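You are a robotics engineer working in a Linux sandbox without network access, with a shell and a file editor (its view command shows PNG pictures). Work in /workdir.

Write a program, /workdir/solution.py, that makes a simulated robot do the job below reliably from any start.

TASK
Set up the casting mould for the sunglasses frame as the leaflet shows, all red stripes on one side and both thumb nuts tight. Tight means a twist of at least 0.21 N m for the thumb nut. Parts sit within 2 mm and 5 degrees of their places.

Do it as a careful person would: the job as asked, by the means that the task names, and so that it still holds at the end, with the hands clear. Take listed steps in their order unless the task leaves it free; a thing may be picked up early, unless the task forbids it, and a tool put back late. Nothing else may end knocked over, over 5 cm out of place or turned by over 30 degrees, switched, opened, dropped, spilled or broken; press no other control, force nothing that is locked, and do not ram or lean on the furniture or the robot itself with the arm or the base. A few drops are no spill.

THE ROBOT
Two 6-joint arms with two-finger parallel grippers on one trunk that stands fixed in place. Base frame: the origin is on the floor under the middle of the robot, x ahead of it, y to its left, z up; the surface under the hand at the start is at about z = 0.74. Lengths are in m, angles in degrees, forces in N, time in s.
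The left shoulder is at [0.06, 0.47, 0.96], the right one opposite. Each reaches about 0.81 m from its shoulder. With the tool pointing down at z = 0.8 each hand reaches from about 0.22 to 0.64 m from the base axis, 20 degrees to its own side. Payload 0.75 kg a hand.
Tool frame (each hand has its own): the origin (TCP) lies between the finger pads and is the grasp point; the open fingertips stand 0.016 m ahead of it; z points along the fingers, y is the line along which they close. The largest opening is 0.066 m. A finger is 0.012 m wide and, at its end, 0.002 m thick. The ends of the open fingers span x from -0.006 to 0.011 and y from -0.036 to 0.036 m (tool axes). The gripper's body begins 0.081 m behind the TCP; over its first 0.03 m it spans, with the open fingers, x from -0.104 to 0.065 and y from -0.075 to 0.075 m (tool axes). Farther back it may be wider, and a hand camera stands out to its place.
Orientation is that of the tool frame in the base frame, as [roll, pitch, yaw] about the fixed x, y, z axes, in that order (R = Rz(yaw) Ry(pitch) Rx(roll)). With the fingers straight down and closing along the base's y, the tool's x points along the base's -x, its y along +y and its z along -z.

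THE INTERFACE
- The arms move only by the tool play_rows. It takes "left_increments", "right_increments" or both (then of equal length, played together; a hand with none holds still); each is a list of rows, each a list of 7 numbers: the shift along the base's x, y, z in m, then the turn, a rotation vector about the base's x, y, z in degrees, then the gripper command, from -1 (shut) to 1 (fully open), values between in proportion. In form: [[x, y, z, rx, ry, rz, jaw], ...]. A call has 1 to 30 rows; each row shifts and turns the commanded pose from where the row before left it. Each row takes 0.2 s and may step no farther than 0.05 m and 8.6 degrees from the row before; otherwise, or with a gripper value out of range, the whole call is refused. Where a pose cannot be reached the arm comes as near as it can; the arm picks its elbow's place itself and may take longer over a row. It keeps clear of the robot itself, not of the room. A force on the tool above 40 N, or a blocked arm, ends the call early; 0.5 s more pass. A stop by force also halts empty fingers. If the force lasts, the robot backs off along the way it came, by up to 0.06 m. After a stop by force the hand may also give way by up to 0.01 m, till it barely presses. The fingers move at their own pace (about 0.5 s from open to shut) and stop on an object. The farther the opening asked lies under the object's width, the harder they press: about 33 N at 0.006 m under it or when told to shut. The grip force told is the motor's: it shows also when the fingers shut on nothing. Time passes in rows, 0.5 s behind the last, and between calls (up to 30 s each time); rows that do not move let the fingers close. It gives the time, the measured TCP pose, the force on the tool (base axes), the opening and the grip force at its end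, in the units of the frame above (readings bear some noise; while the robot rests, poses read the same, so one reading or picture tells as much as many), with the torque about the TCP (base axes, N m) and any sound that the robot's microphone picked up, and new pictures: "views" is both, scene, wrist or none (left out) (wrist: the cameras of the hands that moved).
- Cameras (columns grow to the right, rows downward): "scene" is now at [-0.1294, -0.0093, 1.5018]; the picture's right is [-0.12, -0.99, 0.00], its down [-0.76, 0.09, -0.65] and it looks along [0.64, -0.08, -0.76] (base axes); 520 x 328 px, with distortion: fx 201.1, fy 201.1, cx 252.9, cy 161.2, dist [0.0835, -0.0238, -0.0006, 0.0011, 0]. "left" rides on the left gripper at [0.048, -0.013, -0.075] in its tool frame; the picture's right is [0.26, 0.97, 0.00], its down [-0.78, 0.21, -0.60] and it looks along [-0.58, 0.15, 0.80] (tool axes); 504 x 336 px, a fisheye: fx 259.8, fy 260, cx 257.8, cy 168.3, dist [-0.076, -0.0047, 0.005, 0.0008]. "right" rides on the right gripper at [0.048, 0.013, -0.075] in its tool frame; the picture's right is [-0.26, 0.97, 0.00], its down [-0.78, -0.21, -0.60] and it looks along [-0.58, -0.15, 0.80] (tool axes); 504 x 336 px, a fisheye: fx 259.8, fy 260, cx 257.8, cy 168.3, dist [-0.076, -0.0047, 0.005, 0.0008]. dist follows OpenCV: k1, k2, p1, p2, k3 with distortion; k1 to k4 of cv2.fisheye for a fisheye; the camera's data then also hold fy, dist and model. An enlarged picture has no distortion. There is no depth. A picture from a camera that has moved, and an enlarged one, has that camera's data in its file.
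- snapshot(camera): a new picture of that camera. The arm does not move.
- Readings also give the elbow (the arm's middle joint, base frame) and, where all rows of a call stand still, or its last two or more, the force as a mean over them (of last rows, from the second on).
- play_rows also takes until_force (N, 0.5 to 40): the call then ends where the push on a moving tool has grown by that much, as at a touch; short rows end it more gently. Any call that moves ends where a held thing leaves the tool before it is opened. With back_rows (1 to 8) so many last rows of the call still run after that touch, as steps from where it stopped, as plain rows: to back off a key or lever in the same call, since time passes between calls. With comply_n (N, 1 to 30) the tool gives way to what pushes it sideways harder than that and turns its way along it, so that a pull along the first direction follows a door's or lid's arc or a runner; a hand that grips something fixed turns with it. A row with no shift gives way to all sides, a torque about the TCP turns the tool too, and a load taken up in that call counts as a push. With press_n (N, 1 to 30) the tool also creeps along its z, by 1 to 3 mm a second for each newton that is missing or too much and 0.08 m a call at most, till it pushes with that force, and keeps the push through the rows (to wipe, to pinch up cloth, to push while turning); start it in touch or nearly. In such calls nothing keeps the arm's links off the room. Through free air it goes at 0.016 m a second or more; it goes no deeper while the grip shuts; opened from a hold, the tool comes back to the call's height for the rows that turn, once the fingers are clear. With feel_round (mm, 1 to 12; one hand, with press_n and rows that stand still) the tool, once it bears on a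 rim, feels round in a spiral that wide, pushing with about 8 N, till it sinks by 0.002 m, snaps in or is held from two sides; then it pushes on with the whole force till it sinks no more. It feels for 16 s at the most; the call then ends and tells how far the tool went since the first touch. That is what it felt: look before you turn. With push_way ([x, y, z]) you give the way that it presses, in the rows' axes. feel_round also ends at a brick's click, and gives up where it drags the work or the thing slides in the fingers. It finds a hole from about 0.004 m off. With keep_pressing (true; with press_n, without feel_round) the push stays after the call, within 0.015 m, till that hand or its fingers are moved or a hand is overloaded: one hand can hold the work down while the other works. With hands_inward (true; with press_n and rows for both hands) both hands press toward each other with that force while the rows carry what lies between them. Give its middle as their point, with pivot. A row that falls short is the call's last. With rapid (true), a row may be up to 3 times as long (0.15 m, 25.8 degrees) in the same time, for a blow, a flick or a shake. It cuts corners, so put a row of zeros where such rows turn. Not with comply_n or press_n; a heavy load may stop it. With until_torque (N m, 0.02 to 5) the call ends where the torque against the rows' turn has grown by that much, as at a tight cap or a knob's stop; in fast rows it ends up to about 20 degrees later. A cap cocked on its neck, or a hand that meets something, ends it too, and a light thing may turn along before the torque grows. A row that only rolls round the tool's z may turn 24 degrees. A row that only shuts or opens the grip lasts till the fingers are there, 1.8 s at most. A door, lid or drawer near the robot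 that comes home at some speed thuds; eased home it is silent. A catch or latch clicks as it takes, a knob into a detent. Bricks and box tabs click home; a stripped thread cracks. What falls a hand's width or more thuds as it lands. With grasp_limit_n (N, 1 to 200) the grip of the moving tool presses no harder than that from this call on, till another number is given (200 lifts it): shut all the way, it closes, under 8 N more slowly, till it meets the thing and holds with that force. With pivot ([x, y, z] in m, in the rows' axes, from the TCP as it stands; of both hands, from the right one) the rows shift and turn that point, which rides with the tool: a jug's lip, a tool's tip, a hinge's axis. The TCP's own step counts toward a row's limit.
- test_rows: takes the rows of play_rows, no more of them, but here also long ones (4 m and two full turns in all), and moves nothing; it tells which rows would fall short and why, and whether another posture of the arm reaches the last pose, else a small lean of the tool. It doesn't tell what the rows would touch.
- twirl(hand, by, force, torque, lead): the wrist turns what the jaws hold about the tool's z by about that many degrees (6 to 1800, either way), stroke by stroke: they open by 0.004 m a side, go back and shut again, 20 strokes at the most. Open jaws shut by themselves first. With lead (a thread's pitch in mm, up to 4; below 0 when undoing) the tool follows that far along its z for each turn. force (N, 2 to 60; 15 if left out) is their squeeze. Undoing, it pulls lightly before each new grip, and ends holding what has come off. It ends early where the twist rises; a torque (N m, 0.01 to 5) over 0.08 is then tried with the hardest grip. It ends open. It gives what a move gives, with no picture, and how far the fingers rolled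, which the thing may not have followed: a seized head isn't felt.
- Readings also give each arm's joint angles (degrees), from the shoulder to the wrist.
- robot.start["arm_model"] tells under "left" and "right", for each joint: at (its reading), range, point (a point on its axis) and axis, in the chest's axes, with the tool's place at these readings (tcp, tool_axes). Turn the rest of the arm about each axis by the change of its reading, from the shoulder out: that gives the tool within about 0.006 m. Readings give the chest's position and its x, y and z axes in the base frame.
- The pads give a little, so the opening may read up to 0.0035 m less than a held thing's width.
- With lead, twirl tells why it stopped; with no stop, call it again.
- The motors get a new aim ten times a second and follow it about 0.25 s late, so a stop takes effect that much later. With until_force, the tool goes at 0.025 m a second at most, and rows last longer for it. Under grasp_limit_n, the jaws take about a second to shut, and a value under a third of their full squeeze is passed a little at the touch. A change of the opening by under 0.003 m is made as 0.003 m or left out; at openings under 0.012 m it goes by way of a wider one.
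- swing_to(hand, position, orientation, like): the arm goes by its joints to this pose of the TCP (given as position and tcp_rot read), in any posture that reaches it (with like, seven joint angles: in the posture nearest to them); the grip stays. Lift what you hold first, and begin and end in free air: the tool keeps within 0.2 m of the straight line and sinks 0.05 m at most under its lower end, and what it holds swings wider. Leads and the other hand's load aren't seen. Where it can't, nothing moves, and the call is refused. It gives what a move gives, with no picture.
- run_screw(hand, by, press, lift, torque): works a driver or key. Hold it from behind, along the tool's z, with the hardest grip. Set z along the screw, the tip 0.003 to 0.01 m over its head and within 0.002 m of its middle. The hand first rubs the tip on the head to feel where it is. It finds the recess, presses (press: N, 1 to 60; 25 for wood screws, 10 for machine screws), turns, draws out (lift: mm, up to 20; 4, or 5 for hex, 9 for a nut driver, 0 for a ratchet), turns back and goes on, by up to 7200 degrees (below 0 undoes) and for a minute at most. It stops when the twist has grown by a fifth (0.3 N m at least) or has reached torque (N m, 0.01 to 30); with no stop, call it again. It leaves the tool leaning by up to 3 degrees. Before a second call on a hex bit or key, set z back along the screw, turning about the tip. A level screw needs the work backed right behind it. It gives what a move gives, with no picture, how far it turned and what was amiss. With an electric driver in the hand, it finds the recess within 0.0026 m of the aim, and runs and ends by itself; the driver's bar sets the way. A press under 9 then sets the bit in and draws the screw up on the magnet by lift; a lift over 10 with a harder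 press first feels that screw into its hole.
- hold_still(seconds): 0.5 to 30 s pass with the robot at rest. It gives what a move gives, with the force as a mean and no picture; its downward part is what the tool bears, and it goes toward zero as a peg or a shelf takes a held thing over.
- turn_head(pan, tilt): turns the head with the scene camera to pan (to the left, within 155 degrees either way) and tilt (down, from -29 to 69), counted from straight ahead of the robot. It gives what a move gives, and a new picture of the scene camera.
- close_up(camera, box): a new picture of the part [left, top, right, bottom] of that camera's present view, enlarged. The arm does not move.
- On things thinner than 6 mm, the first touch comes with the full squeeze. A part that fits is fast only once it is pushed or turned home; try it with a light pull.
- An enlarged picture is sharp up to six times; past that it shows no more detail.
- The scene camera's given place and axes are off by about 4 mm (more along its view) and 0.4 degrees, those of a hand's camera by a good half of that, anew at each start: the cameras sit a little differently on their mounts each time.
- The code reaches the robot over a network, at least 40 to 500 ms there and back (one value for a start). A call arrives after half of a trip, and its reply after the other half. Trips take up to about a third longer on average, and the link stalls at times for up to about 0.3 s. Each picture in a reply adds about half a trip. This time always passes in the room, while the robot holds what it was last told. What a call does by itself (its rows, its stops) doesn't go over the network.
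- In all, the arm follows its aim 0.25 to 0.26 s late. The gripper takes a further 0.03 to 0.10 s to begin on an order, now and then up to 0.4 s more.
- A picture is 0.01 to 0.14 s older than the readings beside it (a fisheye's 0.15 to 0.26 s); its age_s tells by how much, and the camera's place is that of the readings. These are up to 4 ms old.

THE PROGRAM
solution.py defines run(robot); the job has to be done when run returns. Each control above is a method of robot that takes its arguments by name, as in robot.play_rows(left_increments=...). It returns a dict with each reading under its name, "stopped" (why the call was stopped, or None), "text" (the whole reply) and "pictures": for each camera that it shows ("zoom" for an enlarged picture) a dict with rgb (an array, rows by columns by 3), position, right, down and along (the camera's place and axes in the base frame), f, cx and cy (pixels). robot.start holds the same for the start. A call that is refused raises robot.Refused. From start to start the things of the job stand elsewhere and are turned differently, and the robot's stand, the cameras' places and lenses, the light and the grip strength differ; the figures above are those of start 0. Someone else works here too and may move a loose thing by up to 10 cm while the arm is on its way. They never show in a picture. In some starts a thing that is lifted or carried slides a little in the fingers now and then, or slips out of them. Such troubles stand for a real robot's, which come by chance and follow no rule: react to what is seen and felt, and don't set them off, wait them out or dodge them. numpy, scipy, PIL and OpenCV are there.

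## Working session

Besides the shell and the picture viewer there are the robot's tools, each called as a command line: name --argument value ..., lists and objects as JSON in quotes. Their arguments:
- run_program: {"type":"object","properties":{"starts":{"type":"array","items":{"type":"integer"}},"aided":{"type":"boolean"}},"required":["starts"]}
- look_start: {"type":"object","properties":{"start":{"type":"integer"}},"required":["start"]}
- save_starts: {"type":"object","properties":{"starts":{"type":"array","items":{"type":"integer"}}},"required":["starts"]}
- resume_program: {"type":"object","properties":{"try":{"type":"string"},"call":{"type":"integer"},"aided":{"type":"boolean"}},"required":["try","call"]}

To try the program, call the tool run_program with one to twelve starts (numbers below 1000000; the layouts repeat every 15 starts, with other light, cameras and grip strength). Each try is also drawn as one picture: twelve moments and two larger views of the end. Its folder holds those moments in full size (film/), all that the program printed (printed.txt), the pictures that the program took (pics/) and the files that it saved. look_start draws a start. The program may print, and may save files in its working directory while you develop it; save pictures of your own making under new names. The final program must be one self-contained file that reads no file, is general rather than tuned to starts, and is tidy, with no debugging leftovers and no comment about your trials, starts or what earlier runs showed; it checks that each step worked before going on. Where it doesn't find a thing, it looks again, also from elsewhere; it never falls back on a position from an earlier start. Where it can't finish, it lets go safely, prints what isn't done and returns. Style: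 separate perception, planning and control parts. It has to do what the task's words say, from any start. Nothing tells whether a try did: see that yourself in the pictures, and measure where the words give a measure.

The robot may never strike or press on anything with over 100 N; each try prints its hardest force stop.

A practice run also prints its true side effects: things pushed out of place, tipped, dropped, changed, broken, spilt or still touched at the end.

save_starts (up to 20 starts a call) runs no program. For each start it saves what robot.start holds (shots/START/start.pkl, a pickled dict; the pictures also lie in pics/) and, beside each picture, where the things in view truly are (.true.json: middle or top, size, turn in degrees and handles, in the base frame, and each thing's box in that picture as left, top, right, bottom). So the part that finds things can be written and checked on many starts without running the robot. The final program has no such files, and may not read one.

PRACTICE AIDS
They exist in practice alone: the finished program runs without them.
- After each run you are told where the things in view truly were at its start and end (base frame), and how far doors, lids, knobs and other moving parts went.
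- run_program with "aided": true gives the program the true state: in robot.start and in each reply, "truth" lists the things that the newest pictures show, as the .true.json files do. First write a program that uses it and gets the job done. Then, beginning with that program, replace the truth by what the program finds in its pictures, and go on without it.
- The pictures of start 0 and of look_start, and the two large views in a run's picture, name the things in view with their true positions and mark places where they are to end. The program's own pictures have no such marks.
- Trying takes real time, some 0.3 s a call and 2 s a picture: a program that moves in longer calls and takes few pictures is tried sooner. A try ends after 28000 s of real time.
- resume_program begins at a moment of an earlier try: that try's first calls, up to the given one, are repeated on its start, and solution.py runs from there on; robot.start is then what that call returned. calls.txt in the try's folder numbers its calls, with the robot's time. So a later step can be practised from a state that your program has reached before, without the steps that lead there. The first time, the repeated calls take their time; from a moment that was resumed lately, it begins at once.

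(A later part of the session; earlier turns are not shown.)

```bash
cd /workdir && cat src/a_base.py src/g_control.py src/h_place.py
```

```text
"""Sets up the casting mould for the sunglasses frame, in the order of its leaflet.

The file has five parts: geometry and models, perception, planning, control and the job.
Poses are 4 x 4 matrices in the base frame, in metres. Shapes are drawn in millimetres.
"""
import functools
import itertools

import cv2
import numpy as np
from scipy import ndimage
from scipy.sparse.csgraph import dijkstra
from scipy.spatial import ConvexHull
from scipy.spatial.transform import Rotation

MM = 1e-3
DEG = np.pi / 180
TABLE = 0.74
UP = np.array([0.0, 0.0, 1.0])
SIDES = ("right", "left")
SHOULDER, ELBOW = 1, 2
OPEN = 0.066


class Trouble(Exception):
    """A step did not work as planned."""


# ======================================================================================
# Geometry and models
# ======================================================================================

def unit(v):
    return v / (np.linalg.norm(v, axis=-1, keepdims=True) + 1e-12)


def rot_x(a):
    c, s = np.cos(a), np.sin(a)
    return np.array([[1, 0, 0], [0, c, -s], [0, s, c]])


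def rot_y(a):
    c, s = np.cos(a), np.sin(a)
    return np.array([[c, 0, s], [0, 1, 0], [-s, 0, c]])


def rot_z(a):
    c, s = np.cos(a), np.sin(a)
    return np.array([[c, -s, 0], [s, c, 0], [0, 0, 1]])


def rotation(vector):
    return cv2.Rodrigues(np.asarray(vector, float))[0]


def rotation_vector(matrix):
    return Rotation.from_matrix(matrix).as_rotvec()


def frame(axes=None, place=(0, 0, 0)):
    pose = np.eye(4)
    if axes is not None:
        pose[:3, :3] = axes
    pose[:3, 3] = place
    return pose


def flat_frame(x, y, z, yaw):
    return frame(rot_z(yaw), (x, y, z))


def inverse(pose):
    return frame(pose[:3, :3].T, -pose[:3, :3].T @ pose[:3, 3])


def apply(pose, points):
    """Points carried by a pose, or by each of a stack of poses."""
    if pose.ndim > 2:
        return points @ pose[:, :3, :3].transpose(0, 2, 1) + pose[:, None, :3, 3]
    return points @ pose[:3, :3].T + pose[:3, 3]


def shifted(pose, shift):
    pose = pose.copy()
    pose[..., :3, 3] += shift
    return pose


def raised(pose, height):
    return shifted(pose, UP * height)


def from_twist(twist):
    """The pose, or stack of poses, for a shift and a rotation vector."""
    pose = np.tile(np.eye(4), twist.shape[:-1] + (1, 1))
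    pose[..., :3, :3] = Rotation.from_rotvec(twist[..., 3:]).as_matrix() if twist.ndim > 1 else rotation(twist[3:])
    pose[..., :3, 3] = twist[..., :3]
    return pose


def to_twist(pose):
    return np.r_[pose[:3, 3], rotation_vector(pose[:3, :3])]


def yaw_of(pose):
    return np.arctan2(pose[1, 0], pose[0, 0])


def wrapped(angle):
    return (angle + np.pi) % (2 * np.pi) - np.pi


def tool_axes(heading, lean, spin):
    """Fingers down, leaning their tips towards the heading, rolled about their own axis."""
    return rot_z(heading) @ rot_y(-lean) @ np.diag([-1.0, 1, -1]) @ rot_z(spin)


def between(start, goal, step):
    """Poses on the straight way from one to the other, the first left out."""
    shift, turn = goal[:3, 3] - start[:3, 3], rotation_vector(goal[:3, :3] @ start[:3, :3].T)
    count = int(max(np.linalg.norm(shift), 0.1 * np.linalg.norm(turn)) / step) + 1
    return [frame(rotation(turn * share) @ start[:3, :3], start[:3, 3] + shift * share)
            for share in np.linspace(0, 1, count + 1)[1:]]


def camera_frame(picture):
    u, _, v = np.linalg.svd(np.stack([picture["right"], picture["down"], picture["along"]], 1))
    return frame(u @ v, picture["position"])


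class ArmModel:
    """Kinematics of one arm, with the errors of its joint readings and of its camera mount."""

    UPPER, FORE, HAND = np.array([0.06, 0, 0.3]), 0.3, 0.2
    HAND_TO_TOOL = np.array([[0, 0, 1.0], [0, 1, 0], [-1, 0, 0]])
    LOW = np.array([-165, -95, 31, -165, 12, -166]) * DEG
    HIGH = np.array([165, 67, 168, 165, 119, 166]) * DEG

    def __init__(self, side, start):
        self.side = side
        self.shoulder = np.array([0.06, 0.47 if side == "left" else -0.47, 0.96])
        tool = frame(np.array(start["arm_model"][side]["tool_axes"]).T, start[side + "_position"])
        tool[:3, :3] = rotation(rotation_vector(tool[:3, :3]))
        self.given_mount = inverse(tool) @ camera_frame(start["pictures"][side])
        self.seen_mount = self.given_mount
        self.errors = np.zeros(12)

    @property
    def mount(self):
        return self.seen_mount @ from_twist(self.errors[6:])

    def chain(self, q):
        """A point on each joint's axis, the axes, and the tool's pose."""
        upper = rot_z(q[0]) @ rot_y(q[1])
        elbow = self.shoulder + upper @ self.UPPER
        fore = upper @ rot_y(q[2] - np.pi / 2) @ rot_x(q[3])
        wrist = elbow + self.FORE * fore[:, 0]
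        hand = fore @ rot_y(q[4]) @ rot_x(q[5])
        points = np.array([self.shoulder, self.shoulder, elbow, wrist, wrist, wrist])
        axes = np.array([UP, upper[:, 1], upper[:, 1], fore[:, 0], fore[:, 1], hand[:, 0]])
        return points, axes, frame(hand @ self.HAND_TO_TOOL, wrist + self.HAND * hand[:, 0])

    def forward(self, q):
        return self.chain(q)[2]

    def backward(self, pose):
        """Joint angles for a pose or a stack of them; beyond its reach the arm is taken as stretched out."""
        x, y, z = np.moveaxis(pose[..., :3, 3] - self.HAND * pose[..., :3, 2] - self.shoulder, -1, 0)
        upper, bend = np.linalg.norm(self.UPPER), np.arctan2(self.UPPER[0], self.UPPER[2])
        span = np.clip(np.sqrt(x * x + y * y + z * z), 0.01, upper + self.FORE - 1e-9)
        at_shoulder = np.arccos((upper ** 2 + span ** 2 - self.FORE ** 2) / (2 * upper * span))
        at_elbow = np.arccos((upper ** 2 + self.FORE ** 2 - span ** 2) / (2 * upper * self.FORE))
        q0 = np.arctan2(y, x)
        q1 = np.pi / 2 - np.arctan2(z, np.hypot(x, y)) - at_shoulder - bend
        q2 = np.pi - at_elbow + bend
        c, s, level, drop = np.cos(q0), np.sin(q0), np.sin(q1 + q2), -np.cos(q1 + q2)
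        fore = np.array([[c * level, s * level, -drop], [-s, c, 0 * c], [c * drop, s * drop, level]])
        m = np.moveaxis(fore, (0, 1), (-2, -1)) @ pose[..., :3, :3] @ self.HAND_TO_TOOL.T
        return np.stack([q0, q1, q2, np.arctan2(m[..., 1, 0], -m[..., 2, 0]), np.arccos(np.clip(m[..., 0, 0], -1, 1)),
                         np.arctan2(m[..., 0, 1], m[..., 0, 2])], -1)

    def load(self, q):
        """The torque of the arm's own weight on each joint."""
        points, axes, tool = self.chain(q)
        shoulder, elbow, wrist = points[1:4]
        weights = ((7.7, shoulder + 0.68 * (elbow - shoulder)), (7.2, elbow + 0.63 * (wrist - elbow)),
                   (8.0, wrist + 0.105 * tool[:3, 2]))
        borne = np.array([[1, 1, 0, 0, 0, 0], [1, 1, 1, 0, 0, 0], [1, 1, 1, 1, 1, 1]])
        return sum(on * weight * (np.cross(UP, place - points) * axes).sum(1)
                   for on, (weight, place) in zip(borne, weights))

    def true_pose(self, q):
        return self.forward(q + self.errors[:6])

    def joints_for(self, pose):
        """The readings at which the tool truly has this pose."""
        return self.backward(pose) - self.errors[:6]

    def posture(self, goal, point, q, held):
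        """Readings near q that bring a point of the tool to its goal with some joints held; the tool leans for it."""
        free = ~np.isin(np.arange(6), held)
        weights = np.r_[1 / MM, 1 / MM, free[SHOULDER] / MM, np.array([0.1, 0.1, 0.3]) / DEG]
        for _ in range(4):
            points, axes, tool = self.chain(q + self.errors[:6])
            jacobian = np.r_[np.cross(axes, apply(tool, point) - points).T, axes.T] * free
            miss = np.r_[apply(goal, point) - apply(tool, point), rotation_vector(goal[:3, :3] @ tool[:3, :3].T)]
            q = q + np.linalg.lstsq(jacobian * weights[:, None], miss * weights, rcond=1e-6)[0]
        return q

    def leeway(self, q):
        """How far inside their limits the joints are."""
        return np.minimum(q - self.LOW, self.HIGH - q)

    def reaches(self, pose):
        return self.leeway(self.joints_for(pose)).min(-1) > 0

    def joints_at(self, picture):
        return self.backward(camera_frame(picture) @ inverse(self.given_mount))


# ======================================================================================
# Control
# ======================================================================================

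class Hand:
    """Moves one arm to true poses, making up for the sag and friction of its joints.

    A joint sticks until its aim leads it by a certain play, which grows with the load that it bears.
    """

    SAG = np.array([0, 0.18, 0.1, 0.3, 0.3, 0]) * DEG
    PLAY = np.array([0.12, 0.55, 0.36, 0.1, 0.11, 0.15]) * DEG
    PLAY_BY_LOAD = np.array([0, 0.065, 0, 0, 0, 0]) * DEG
    IDLE_LEAD = np.array([0.7, 0.75, 0, 0.7, 0.7, 0.7])

    def __init__(self, robot, model):
        self.robot, self.model, self.side = robot, model, model.side
        self.jaw = OPEN
        self.read(robot.start)
        self.command = raised(model.forward(self.q), 7 * MM)

    @property
    def pose(self):
        return self.model.true_pose(self.q)

    def read(self, reply):
        axes = Rotation.from_euler("xyz", reply[self.side + "_tcp_rot"], degrees=True).as_matrix()
        self.q = self.model.backward(frame(axes, reply[self.side + "_position"]))
        self.width = reply[self.side + "_width"]
        self.force = np.array(reply[self.side + "_contact_force"])
        self.torque = np.array(reply[self.side + "_ft_torque"])

    def band(self, q):
        """The aim at which the joints rest here without friction, and their play to either side of it."""
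        load = self.model.load(q)
        return q - self.SAG * load, self.PLAY + self.PLAY_BY_LOAD * np.abs(load)

    def play(self, commands, rest=0, **options):
        """Runs through commanded poses, a row each, and tells why it was stopped, if it was."""
        rows, jaw = [], 2 * self.jaw / OPEN - 1
        for command in commands:
            shift = command[:3, 3] - self.command[:3, 3]
            turn = rotation_vector(command[:3, :3] @ self.command[:3, :3].T) / DEG
            parts = int(max(np.linalg.norm(shift) / 0.049, np.linalg.norm(turn) / 8.5)) + 1
            rows += [[*(shift / parts), *(turn / parts), jaw]] * parts
            self.command = command
        rows += [[0.0] * 6 + [jaw]] * rest
        for first in range(0, len(rows), 30):
            reply = self.robot.play_rows(**{self.side + "_increments": rows[first:first + 30]}, **options)
            self.read(reply)
            if reply["stopped"]:
                self.command = self.model.forward(self.q)
                if not any(option.startswith("until") for option in options):
                    raise Trouble("the %s arm was stopped: %s" % (self.side, reply["stopped"]))
                return reply["stopped"]
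        return None

    def follow(self, path, rest=0, free=True, **options):
        """Runs through joint angles, a row each. Where a joint turns back, its play is taken up first."""
        start = last = self.q
        middle, play = self.band(last)
        lead = (self.model.backward(self.command) - middle) / play
        gentle = np.abs(np.diff([start, *path], axis=0)).max() < 2 * DEG
        travels, aims = np.ptp([start, *path], axis=0) > 0.03 * DEG, []
        idle = self.IDLE_LEAD + np.eye(6)[ELBOW] * (0 if free else 9)
        for q in path:
            wanted = np.where(travels & (np.abs(q - last) > 0.002 * DEG), np.sign(q - last), np.clip(lead, -idle, idle))
            if gentle and (np.abs(wanted - lead) * play).max() > 0.5 * DEG:
                aims += [middle + play * (lead + (wanted - lead) * share) for share in (0.55, 0.9)]
            last, lead = q, wanted
            middle, play = self.band(q)
            aims.append(middle + play * lead)
        stopped = self.play([self.model.forward(aim) for aim in aims], rest, **options)
        if free and not stopped:
            self.learn(aims[-1], lead, self.q - start)
        return stopped

    def learn(self, aim, lead, moved):
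        """Corrects the belief about the commanded pose by where the joints came to rest in free air."""
        middle, play = self.band(self.q)
        slid = (moved * lead >= 0) & (np.abs(moved) > np.where(np.abs(lead) == 1, 0.04, 0.12) * DEG)
        aim = np.where(slid, (aim + middle + play * np.sign(moved)) / 2, np.clip(aim, middle - play, middle + play))
        self.command = self.model.forward(aim)

    def sweep(self, *goals, rest=0):
        """Goes by the joints through these joint angles."""
        path = [self.q]
        for goal in goals:
            ends = [self.model.forward(q)[:3, 3] for q in (path[-1], goal)]
            count = int(max(np.abs(goal - path[-1]).max() / (7 * DEG), np.linalg.norm(ends[1] - ends[0]) / 0.035)) + 2
            shares = np.linspace(0, 1, count + 1)[1:]
            path += list(path[-1] + np.outer((shares + (1 - np.cos(np.pi * shares)) / 2) / 2, goal - path[-1]))
        return self.follow(path[1:], rest)

    def glide(self, goal, step=5 * MM, rest=0, free=True):
        """Goes on a straight line to a true pose."""
        return self.follow(self.model.joints_for(np.array(between(self.pose, goal, step))), rest, free)

    def error(self, goal, point):
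        """How far a point that rides with the tool is from where it should be, and how far the tool is turned."""
        return np.r_[apply(self.pose, point) - apply(goal, point), rotation_vector(self.pose[:3, :3] @ goal[:3, :3].T)]

    def poised(self, goal, point, offset):
        """A pose off the goal from which the elbow need not move to get there."""
        return self.model.true_pose(self.model.posture(shifted(goal, offset), point, self.model.joints_for(goal), [ELBOW]))

    def nudge(self, goal, point, rest=1, free=True):
        """A short, slow move with the elbow still. The shoulder does not turn back for a small error of height.

        Where something holds the point up, the wrist would push it outward; so it aims inward when it may touch.
        """
        error, arm = self.error(goal, point), apply(goal, point) - self.model.shoulder
        if not free:
            goal = shifted(goal, 0.4 * max(error[2], 0) * arm[2] * arm * [1, 1, 0] / (arm[:2] @ arm[:2]))
        target = self.model.posture(goal, point, self.q, [ELBOW, SHOULDER][:1 + (-3 * MM < error[2] < 0.8 * MM)])
        count = int(np.linalg.norm(error[:3]) / (1.5 * MM)) + 1
        return self.follow(np.linspace(self.q, target, count + 1)[1:], rest, free)

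    def settle(self, goal, point, tolerance, free=True):
        """Nudges until the point is over its goal."""
        for _ in range(6):
            self.nudge(goal, point, free=free)
            error = self.error(goal, point)
            if np.hypot(*error[:2]) < tolerance and error[2] < 1.5 * MM:
                break

    def bear(self, goals, point, force):
        """Pushes down with this force while the light joints lead the point through the goals, and stops pushing."""
        points, axes, tool = self.model.chain(self.q)
        push = -force * self.SAG * np.cross(axes, apply(tool, point) - points)[:, 2]
        before, last, aims = self.model.backward(self.command), self.q, []
        for goal in goals:
            q = self.model.posture(goal, point, self.q, [ELBOW, SHOULDER])
            middle, play = self.band(q)
            aim = middle + play * (np.clip((q - last) / (0.03 * DEG), -1, 1) + np.eye(6)[SHOULDER])
            last, aim[ELBOW] = q, before[ELBOW]
            aims.append(aim + push)
        count = int(force / 4) + 3
        aims = [*np.linspace(before, aims[0], count)[1:-1], *aims, aims[-1], *np.linspace(aims[-1], aims[-1] - push, count)[:-1]]
        self.play([self.model.forward(aim) for aim in [*aims, aim]])

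    def ease(self):
        """Stops pushing."""
        middle, play = self.band(self.q)
        self.play([self.model.forward(np.clip(self.model.backward(self.command), middle - 0.8 * play, middle + 0.8 * play))], 1)

    def set_jaw(self, width, rest=1, **options):
        self.jaw = float(np.clip(width, 0, OPEN))
        return self.play([], rest, **options)


# ======================================================================================
# The job
# ======================================================================================

FLAT = np.r_[2 * MM, 2 * MM, 0.5 * MM, 0.3 * DEG, 0.3 * DEG, 1.5 * DEG]
SMALL_KINDS = [BLUE_CORE, YELLOW_CORE, FUNNEL, NOSE_CORE, NUT, INSERT, WASHER, RISER, CORE_PIN, GUIDE_PIN]


def ring(centre, radius, count):
    return [centre + rot_z(2 * np.pi * k / count) @ [0, radius, 0] for k in range(count)]


class Workplace:
    """The robot, what is known of the room, and the looks and free moves that find it out."""

    def __init__(self, robot):
        self.robot = robot
        self.models = {side: ArmModel(side, robot.start) for side in SIDES}
        self.hands = {side: Hand(robot, self.models[side]) for side in SIDES}
        self.calibration = Calibration(self.models)
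        self.cameras = Cameras(robot, self.hands, self.calibration)
        self.chance = np.random.default_rng(1)
        self.table = self.bolster = self.load = None
        self.boards, self.uprights, self.loose, self.mould, self.tints = [], [], [], [], {}

    def report(self, *what):
        pass

    def things(self, *without):
        return [thing for thing in self.boards + self.uprights + self.loose + self.mould if thing not in without]

    def obstacles(self, *without):
        return [thing.body for thing in self.things(*without)]

    def other(self, hand):
        return self.hands[SIDES[hand.side == SIDES[0]]]

    def other_arm(self, hand):
        other = self.other(hand)
        return arm_bodies(other.model, other.q, other.width)

    def passage(self, hand):
        load = [self.load] if self.load and self.load.hand is hand else []
        return Passage(hand.model, max(hand.jaw, hand.width), [(each.thing.solid, each.held) for each in load],
                       self.obstacles(*(each.thing for each in load)) + self.other_arm(hand))

    def travel(self, hand, pose, rest=0):
        passage = self.passage(hand)
        up, down = passage.rise(hand.pose), passage.rise(pose)
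        if up:
            hand.glide(raised(hand.pose, up))
        hand.sweep(*passage.route(hand.q, hand.model.joints_for(raised(pose, down))), rest=0 if down else rest)
        if down:
            hand.glide(pose, rest=rest)

    def park(self, hand):
        pose = frame(tool_axes(0, 0, 0), (0.25, 0.42 if hand.side == "left" else -0.46, 1.05))
        if np.abs(hand.error(pose, PINCH)).max() > 0.05:
            self.travel(hand, pose)

    def find_furniture(self):
        """Finds the bolster, the boards, the plates, the wall and the leaflet with the head's camera."""
        for tilt in (44, 36, 52):
            self.robot.turn_head(pan=0, tilt=tilt)
            self.table = TableMap(self.cameras.wide("scene"))
            bolsters = self.table.rectangles("grey", 14 * MM, (0.248, 0.09))
            boards = self.table.rectangles("wood", 12 * MM, (0.25, 0.25), 2)
            if bolsters and len(boards) == 2:
                break
        else:
            raise Trouble("the bolster plate and the two boards are not to be seen")
        self.bolster = Thing(bolster_shape(), bolsters[0], colours=["pale"])
        self.mould = [self.bolster]
        self.boards = [Thing(board_shape(), pose) for pose in sorted(boards, key=lambda pose: pose[1, 3])]
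        self.uprights = self.table.uprights(self.bolster.pose, self.boards + self.mould)
        for kind in (CAVITY, COVER, BAR):
            for pose in self.table.rectangles(kind.colour, BLOCKS + kind.height, np.ptp(kind.solid.corners, axis=0)[:2]):
                self.loose.append(Thing(kind.solid, raised(pose, BLOCKS), kind))
        pictures = []
        for thing in self.loose + self.mould + self.boards:
            pictures.append(self.cameras.close("scene", apply(thing.pose, thing.solid.corners)))
            lay_flat(pictures[-1:], thing, self.obstacles(thing), self.table.tint)
        return pictures[-3:]

    def look_round(self, hand, targets):
        """Shows each target to the hand's camera from a side of its own."""
        for target in targets:
            pose = viewpoint(hand.model, target, self.chance.uniform(0.19, 0.24), self.obstacles() + self.other_arm(hand), self.chance)
            if pose is not None:
                self.travel(hand, pose, rest=4)
                yield target

    def survey(self):
        """Finds the furniture, the errors of arms and cameras, and the parts."""
        for side in SIDES[::-1]:
            self.park(self.hands[side])
        wide = self.find_furniture()
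        fixed, close = self.mould + self.boards, []
        for picture in wide:
            self.calibration.sight(picture, fixed, self.loose, 0.2 * DEG)
        middle, right, left = (thing.pose[:3, 3] + 15 * MM * UP for thing in fixed)
        tours = {"left": [left + (0, -0.08, 0), left, left + (0.03, -0.06, 0), left + (-0.04, -0.1, 0)]
                 + [middle + (0, y, 0) for y in (0.1, 0.06, 0.02, 0.08)],
                 "right": [middle + (0, y, 0) for y in (-0.12, -0.04, 0.02, -0.08)] + ring(right, 0.15, 11) + ring(right, 0.05, 2)}
        for side, tour in tours.items():
            hand, mounts = self.hands[side], []
            for target in self.look_round(hand, tour):
                wide.append(self.cameras.wide(side))
                mounts.append(self.calibration.find_mount(wide[-1], hand.width))
                hand.model.seen_mount = frame(hand.model.given_mount[:3, :3], np.median(mounts, axis=0))
                self.calibration.sight(wide[-1], fixed, self.loose, (2.5 if len(mounts) < 4 else 1) * DEG)
                self.calibration.solve()
                if side == "right":
                    close.append(self.cameras.close(side, target, border=140))
            self.tints[side] = table_tint([picture for picture in wide if picture.camera == side], self.table)
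            self.park(hand)
        self.calibration.sightings = []
        for picture in wide:
            self.calibration.sight(picture, fixed, self.loose, 0.2 * DEG)
        self.calibration.solve()
        for plate in self.loose:
            views = [picture for picture in wide if picture.camera == "left"][:4]
            plate.pose = fit(views, [plate.body], plate.pose, FLAT * [5, 5, 1, 1, 1, 1], self.obstacles(plate)).motion @ plate.pose
        close = [self.cameras.picture(picture.camera, picture.data, OPEN) for picture in close]
        pegs = [(peg_shape(), self.boards[0].pose @ frame(rot_z(k * np.pi / 2))) for k in range(4)]
        self.boards.append(Thing(*max(pegs, key=lambda body: align(close, [body], body[1], FLAT / 3, (4, 2)).support)))
        self.pick_out(SMALL_KINDS, close + self.overviews(right), right)

    def overviews(self, centre):
        """Enlarged pictures of the table round a place, from the head."""
        self.tints["scene"] = self.table.tint
        return [self.cameras.close("scene", centre + [[0, 0, 0], [x, y, 0], [x, 0, 0], [0, y, 0]], 2)
                for x in (-0.2, 0.2) for y in (-0.2, 0.2)]

    def missing(self, kind):
        return sum(step[0] is kind for step in LEAFLET) - sum(thing.kind is kind for thing in self.loose + self.mould)

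    def pick_out(self, kinds, pictures, centre):
        for kind in kinds:
            if self.missing(kind):
                volume = Volume(pictures, self.tints, centre[:2] - 0.2, centre[:2] + 0.2, kind.colour, self.things())
                self.loose += pick_out(kind, self.missing(kind), volume, pictures, self.things(), self.chance)

    def search(self, kind, *likely):
        """Looks for a small part, first where it is likely to be and then all over the table."""
        x, y = self.bolster.pose[:2, 3]
        for place in [*likely, *((x + dx, y + dy) for dy in (0, -0.28, -0.45, 0.28) for dx in (-0.12, 0.08))]:
            if self.missing(kind):
                centre = np.r_[place[:2], TABLE + 15 * MM]
                hand = self.hands["left" if centre[1] > 0.03 else "right"]
                self.park(self.other(hand))
                hand.jaw = OPEN
                pictures = [self.cameras.close(hand.side, target, border=140)
                            for target in self.look_round(hand, [centre] + ring(centre, 0.07, 6))]
                self.pick_out([kind] + [other for other in SMALL_KINDS if other is not kind], pictures, centre)

    def search_plate(self, kind):
        """Looks for a plate from the head, and then from several sides with the nearer hand."""
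        for hand in self.hands.values():
            self.park(hand)
        table = TableMap(self.cameras.wide("scene"))
        for pose in table.rectangles(kind.colour, BOARD + kind.height, np.ptp(kind.solid.corners, axis=0)[:2], 3):
            plate = Thing(kind.solid, raised(pose, BOARD), kind)
            if self.missing(kind) and np.linalg.norm((plate.middle - self.bolster.middle)[:2]) > 0.06:
                pictures = [self.cameras.close("scene", apply(plate.pose, kind.solid.corners), 12)]
                lay_flat(pictures, plate, self.obstacles(), table.tint)
                hand = self.hands["left" if plate.middle[1] > -0.04 else "right"]
                pictures += [self.cameras.wide(hand.side) for _ in self.look_round(hand, ring(plate.middle, 0.04, 3))]
                match = fit(pictures[::-1], [plate.body], plate.pose, np.repeat([7 * MM, 3 * DEG], 3), self.obstacles())
                plate.pose = match.motion @ plate.pose
                self.loose += [plate] * bool(match.support > 0.55)

    def search_mould(self):
        """Finds the mould again from the head, after it has been pushed or moved."""
        for hand in self.hands.values():
            self.park(hand)
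        table, options = TableMap(self.cameras.wide("scene")), []
        for pose in [self.bolster.pose] + table.rectangles("grey", 14 * MM, (0.248, 0.09), 2):
            pose = pose @ frame(rot_z(np.pi * (pose[:3, 0] @ self.bolster.pose[:3, 0] < 0)))
            motion, picture = pose @ inverse(self.bolster.pose), self.cameras.close("scene", apply(pose, self.bolster.solid.corners), 12)
            match = fit([picture], [(thing.solid, motion @ thing.pose) for thing in self.mould], pose,
                        np.r_[10 * MM, 10 * MM, 0.3 * MM, 0.05 * DEG, 0.05 * DEG, 4 * DEG], self.obstacles(*self.mould))
            options.append((match.support, match.motion @ motion))
        self.move_mould(max(options, key=lambda option: option[0])[1], self.bolster.middle)

    def move_mould(self, motion, point):
        """Notes that the mould has slid on the table as this motion carries the point; gives that slide."""
        slide = flat_frame(*apply(motion, point)[:2], point[2], yaw_of(motion)) @ frame(None, -point)
        for thing in self.mould:
            thing.pose = slide @ thing.pose
        return slide
```

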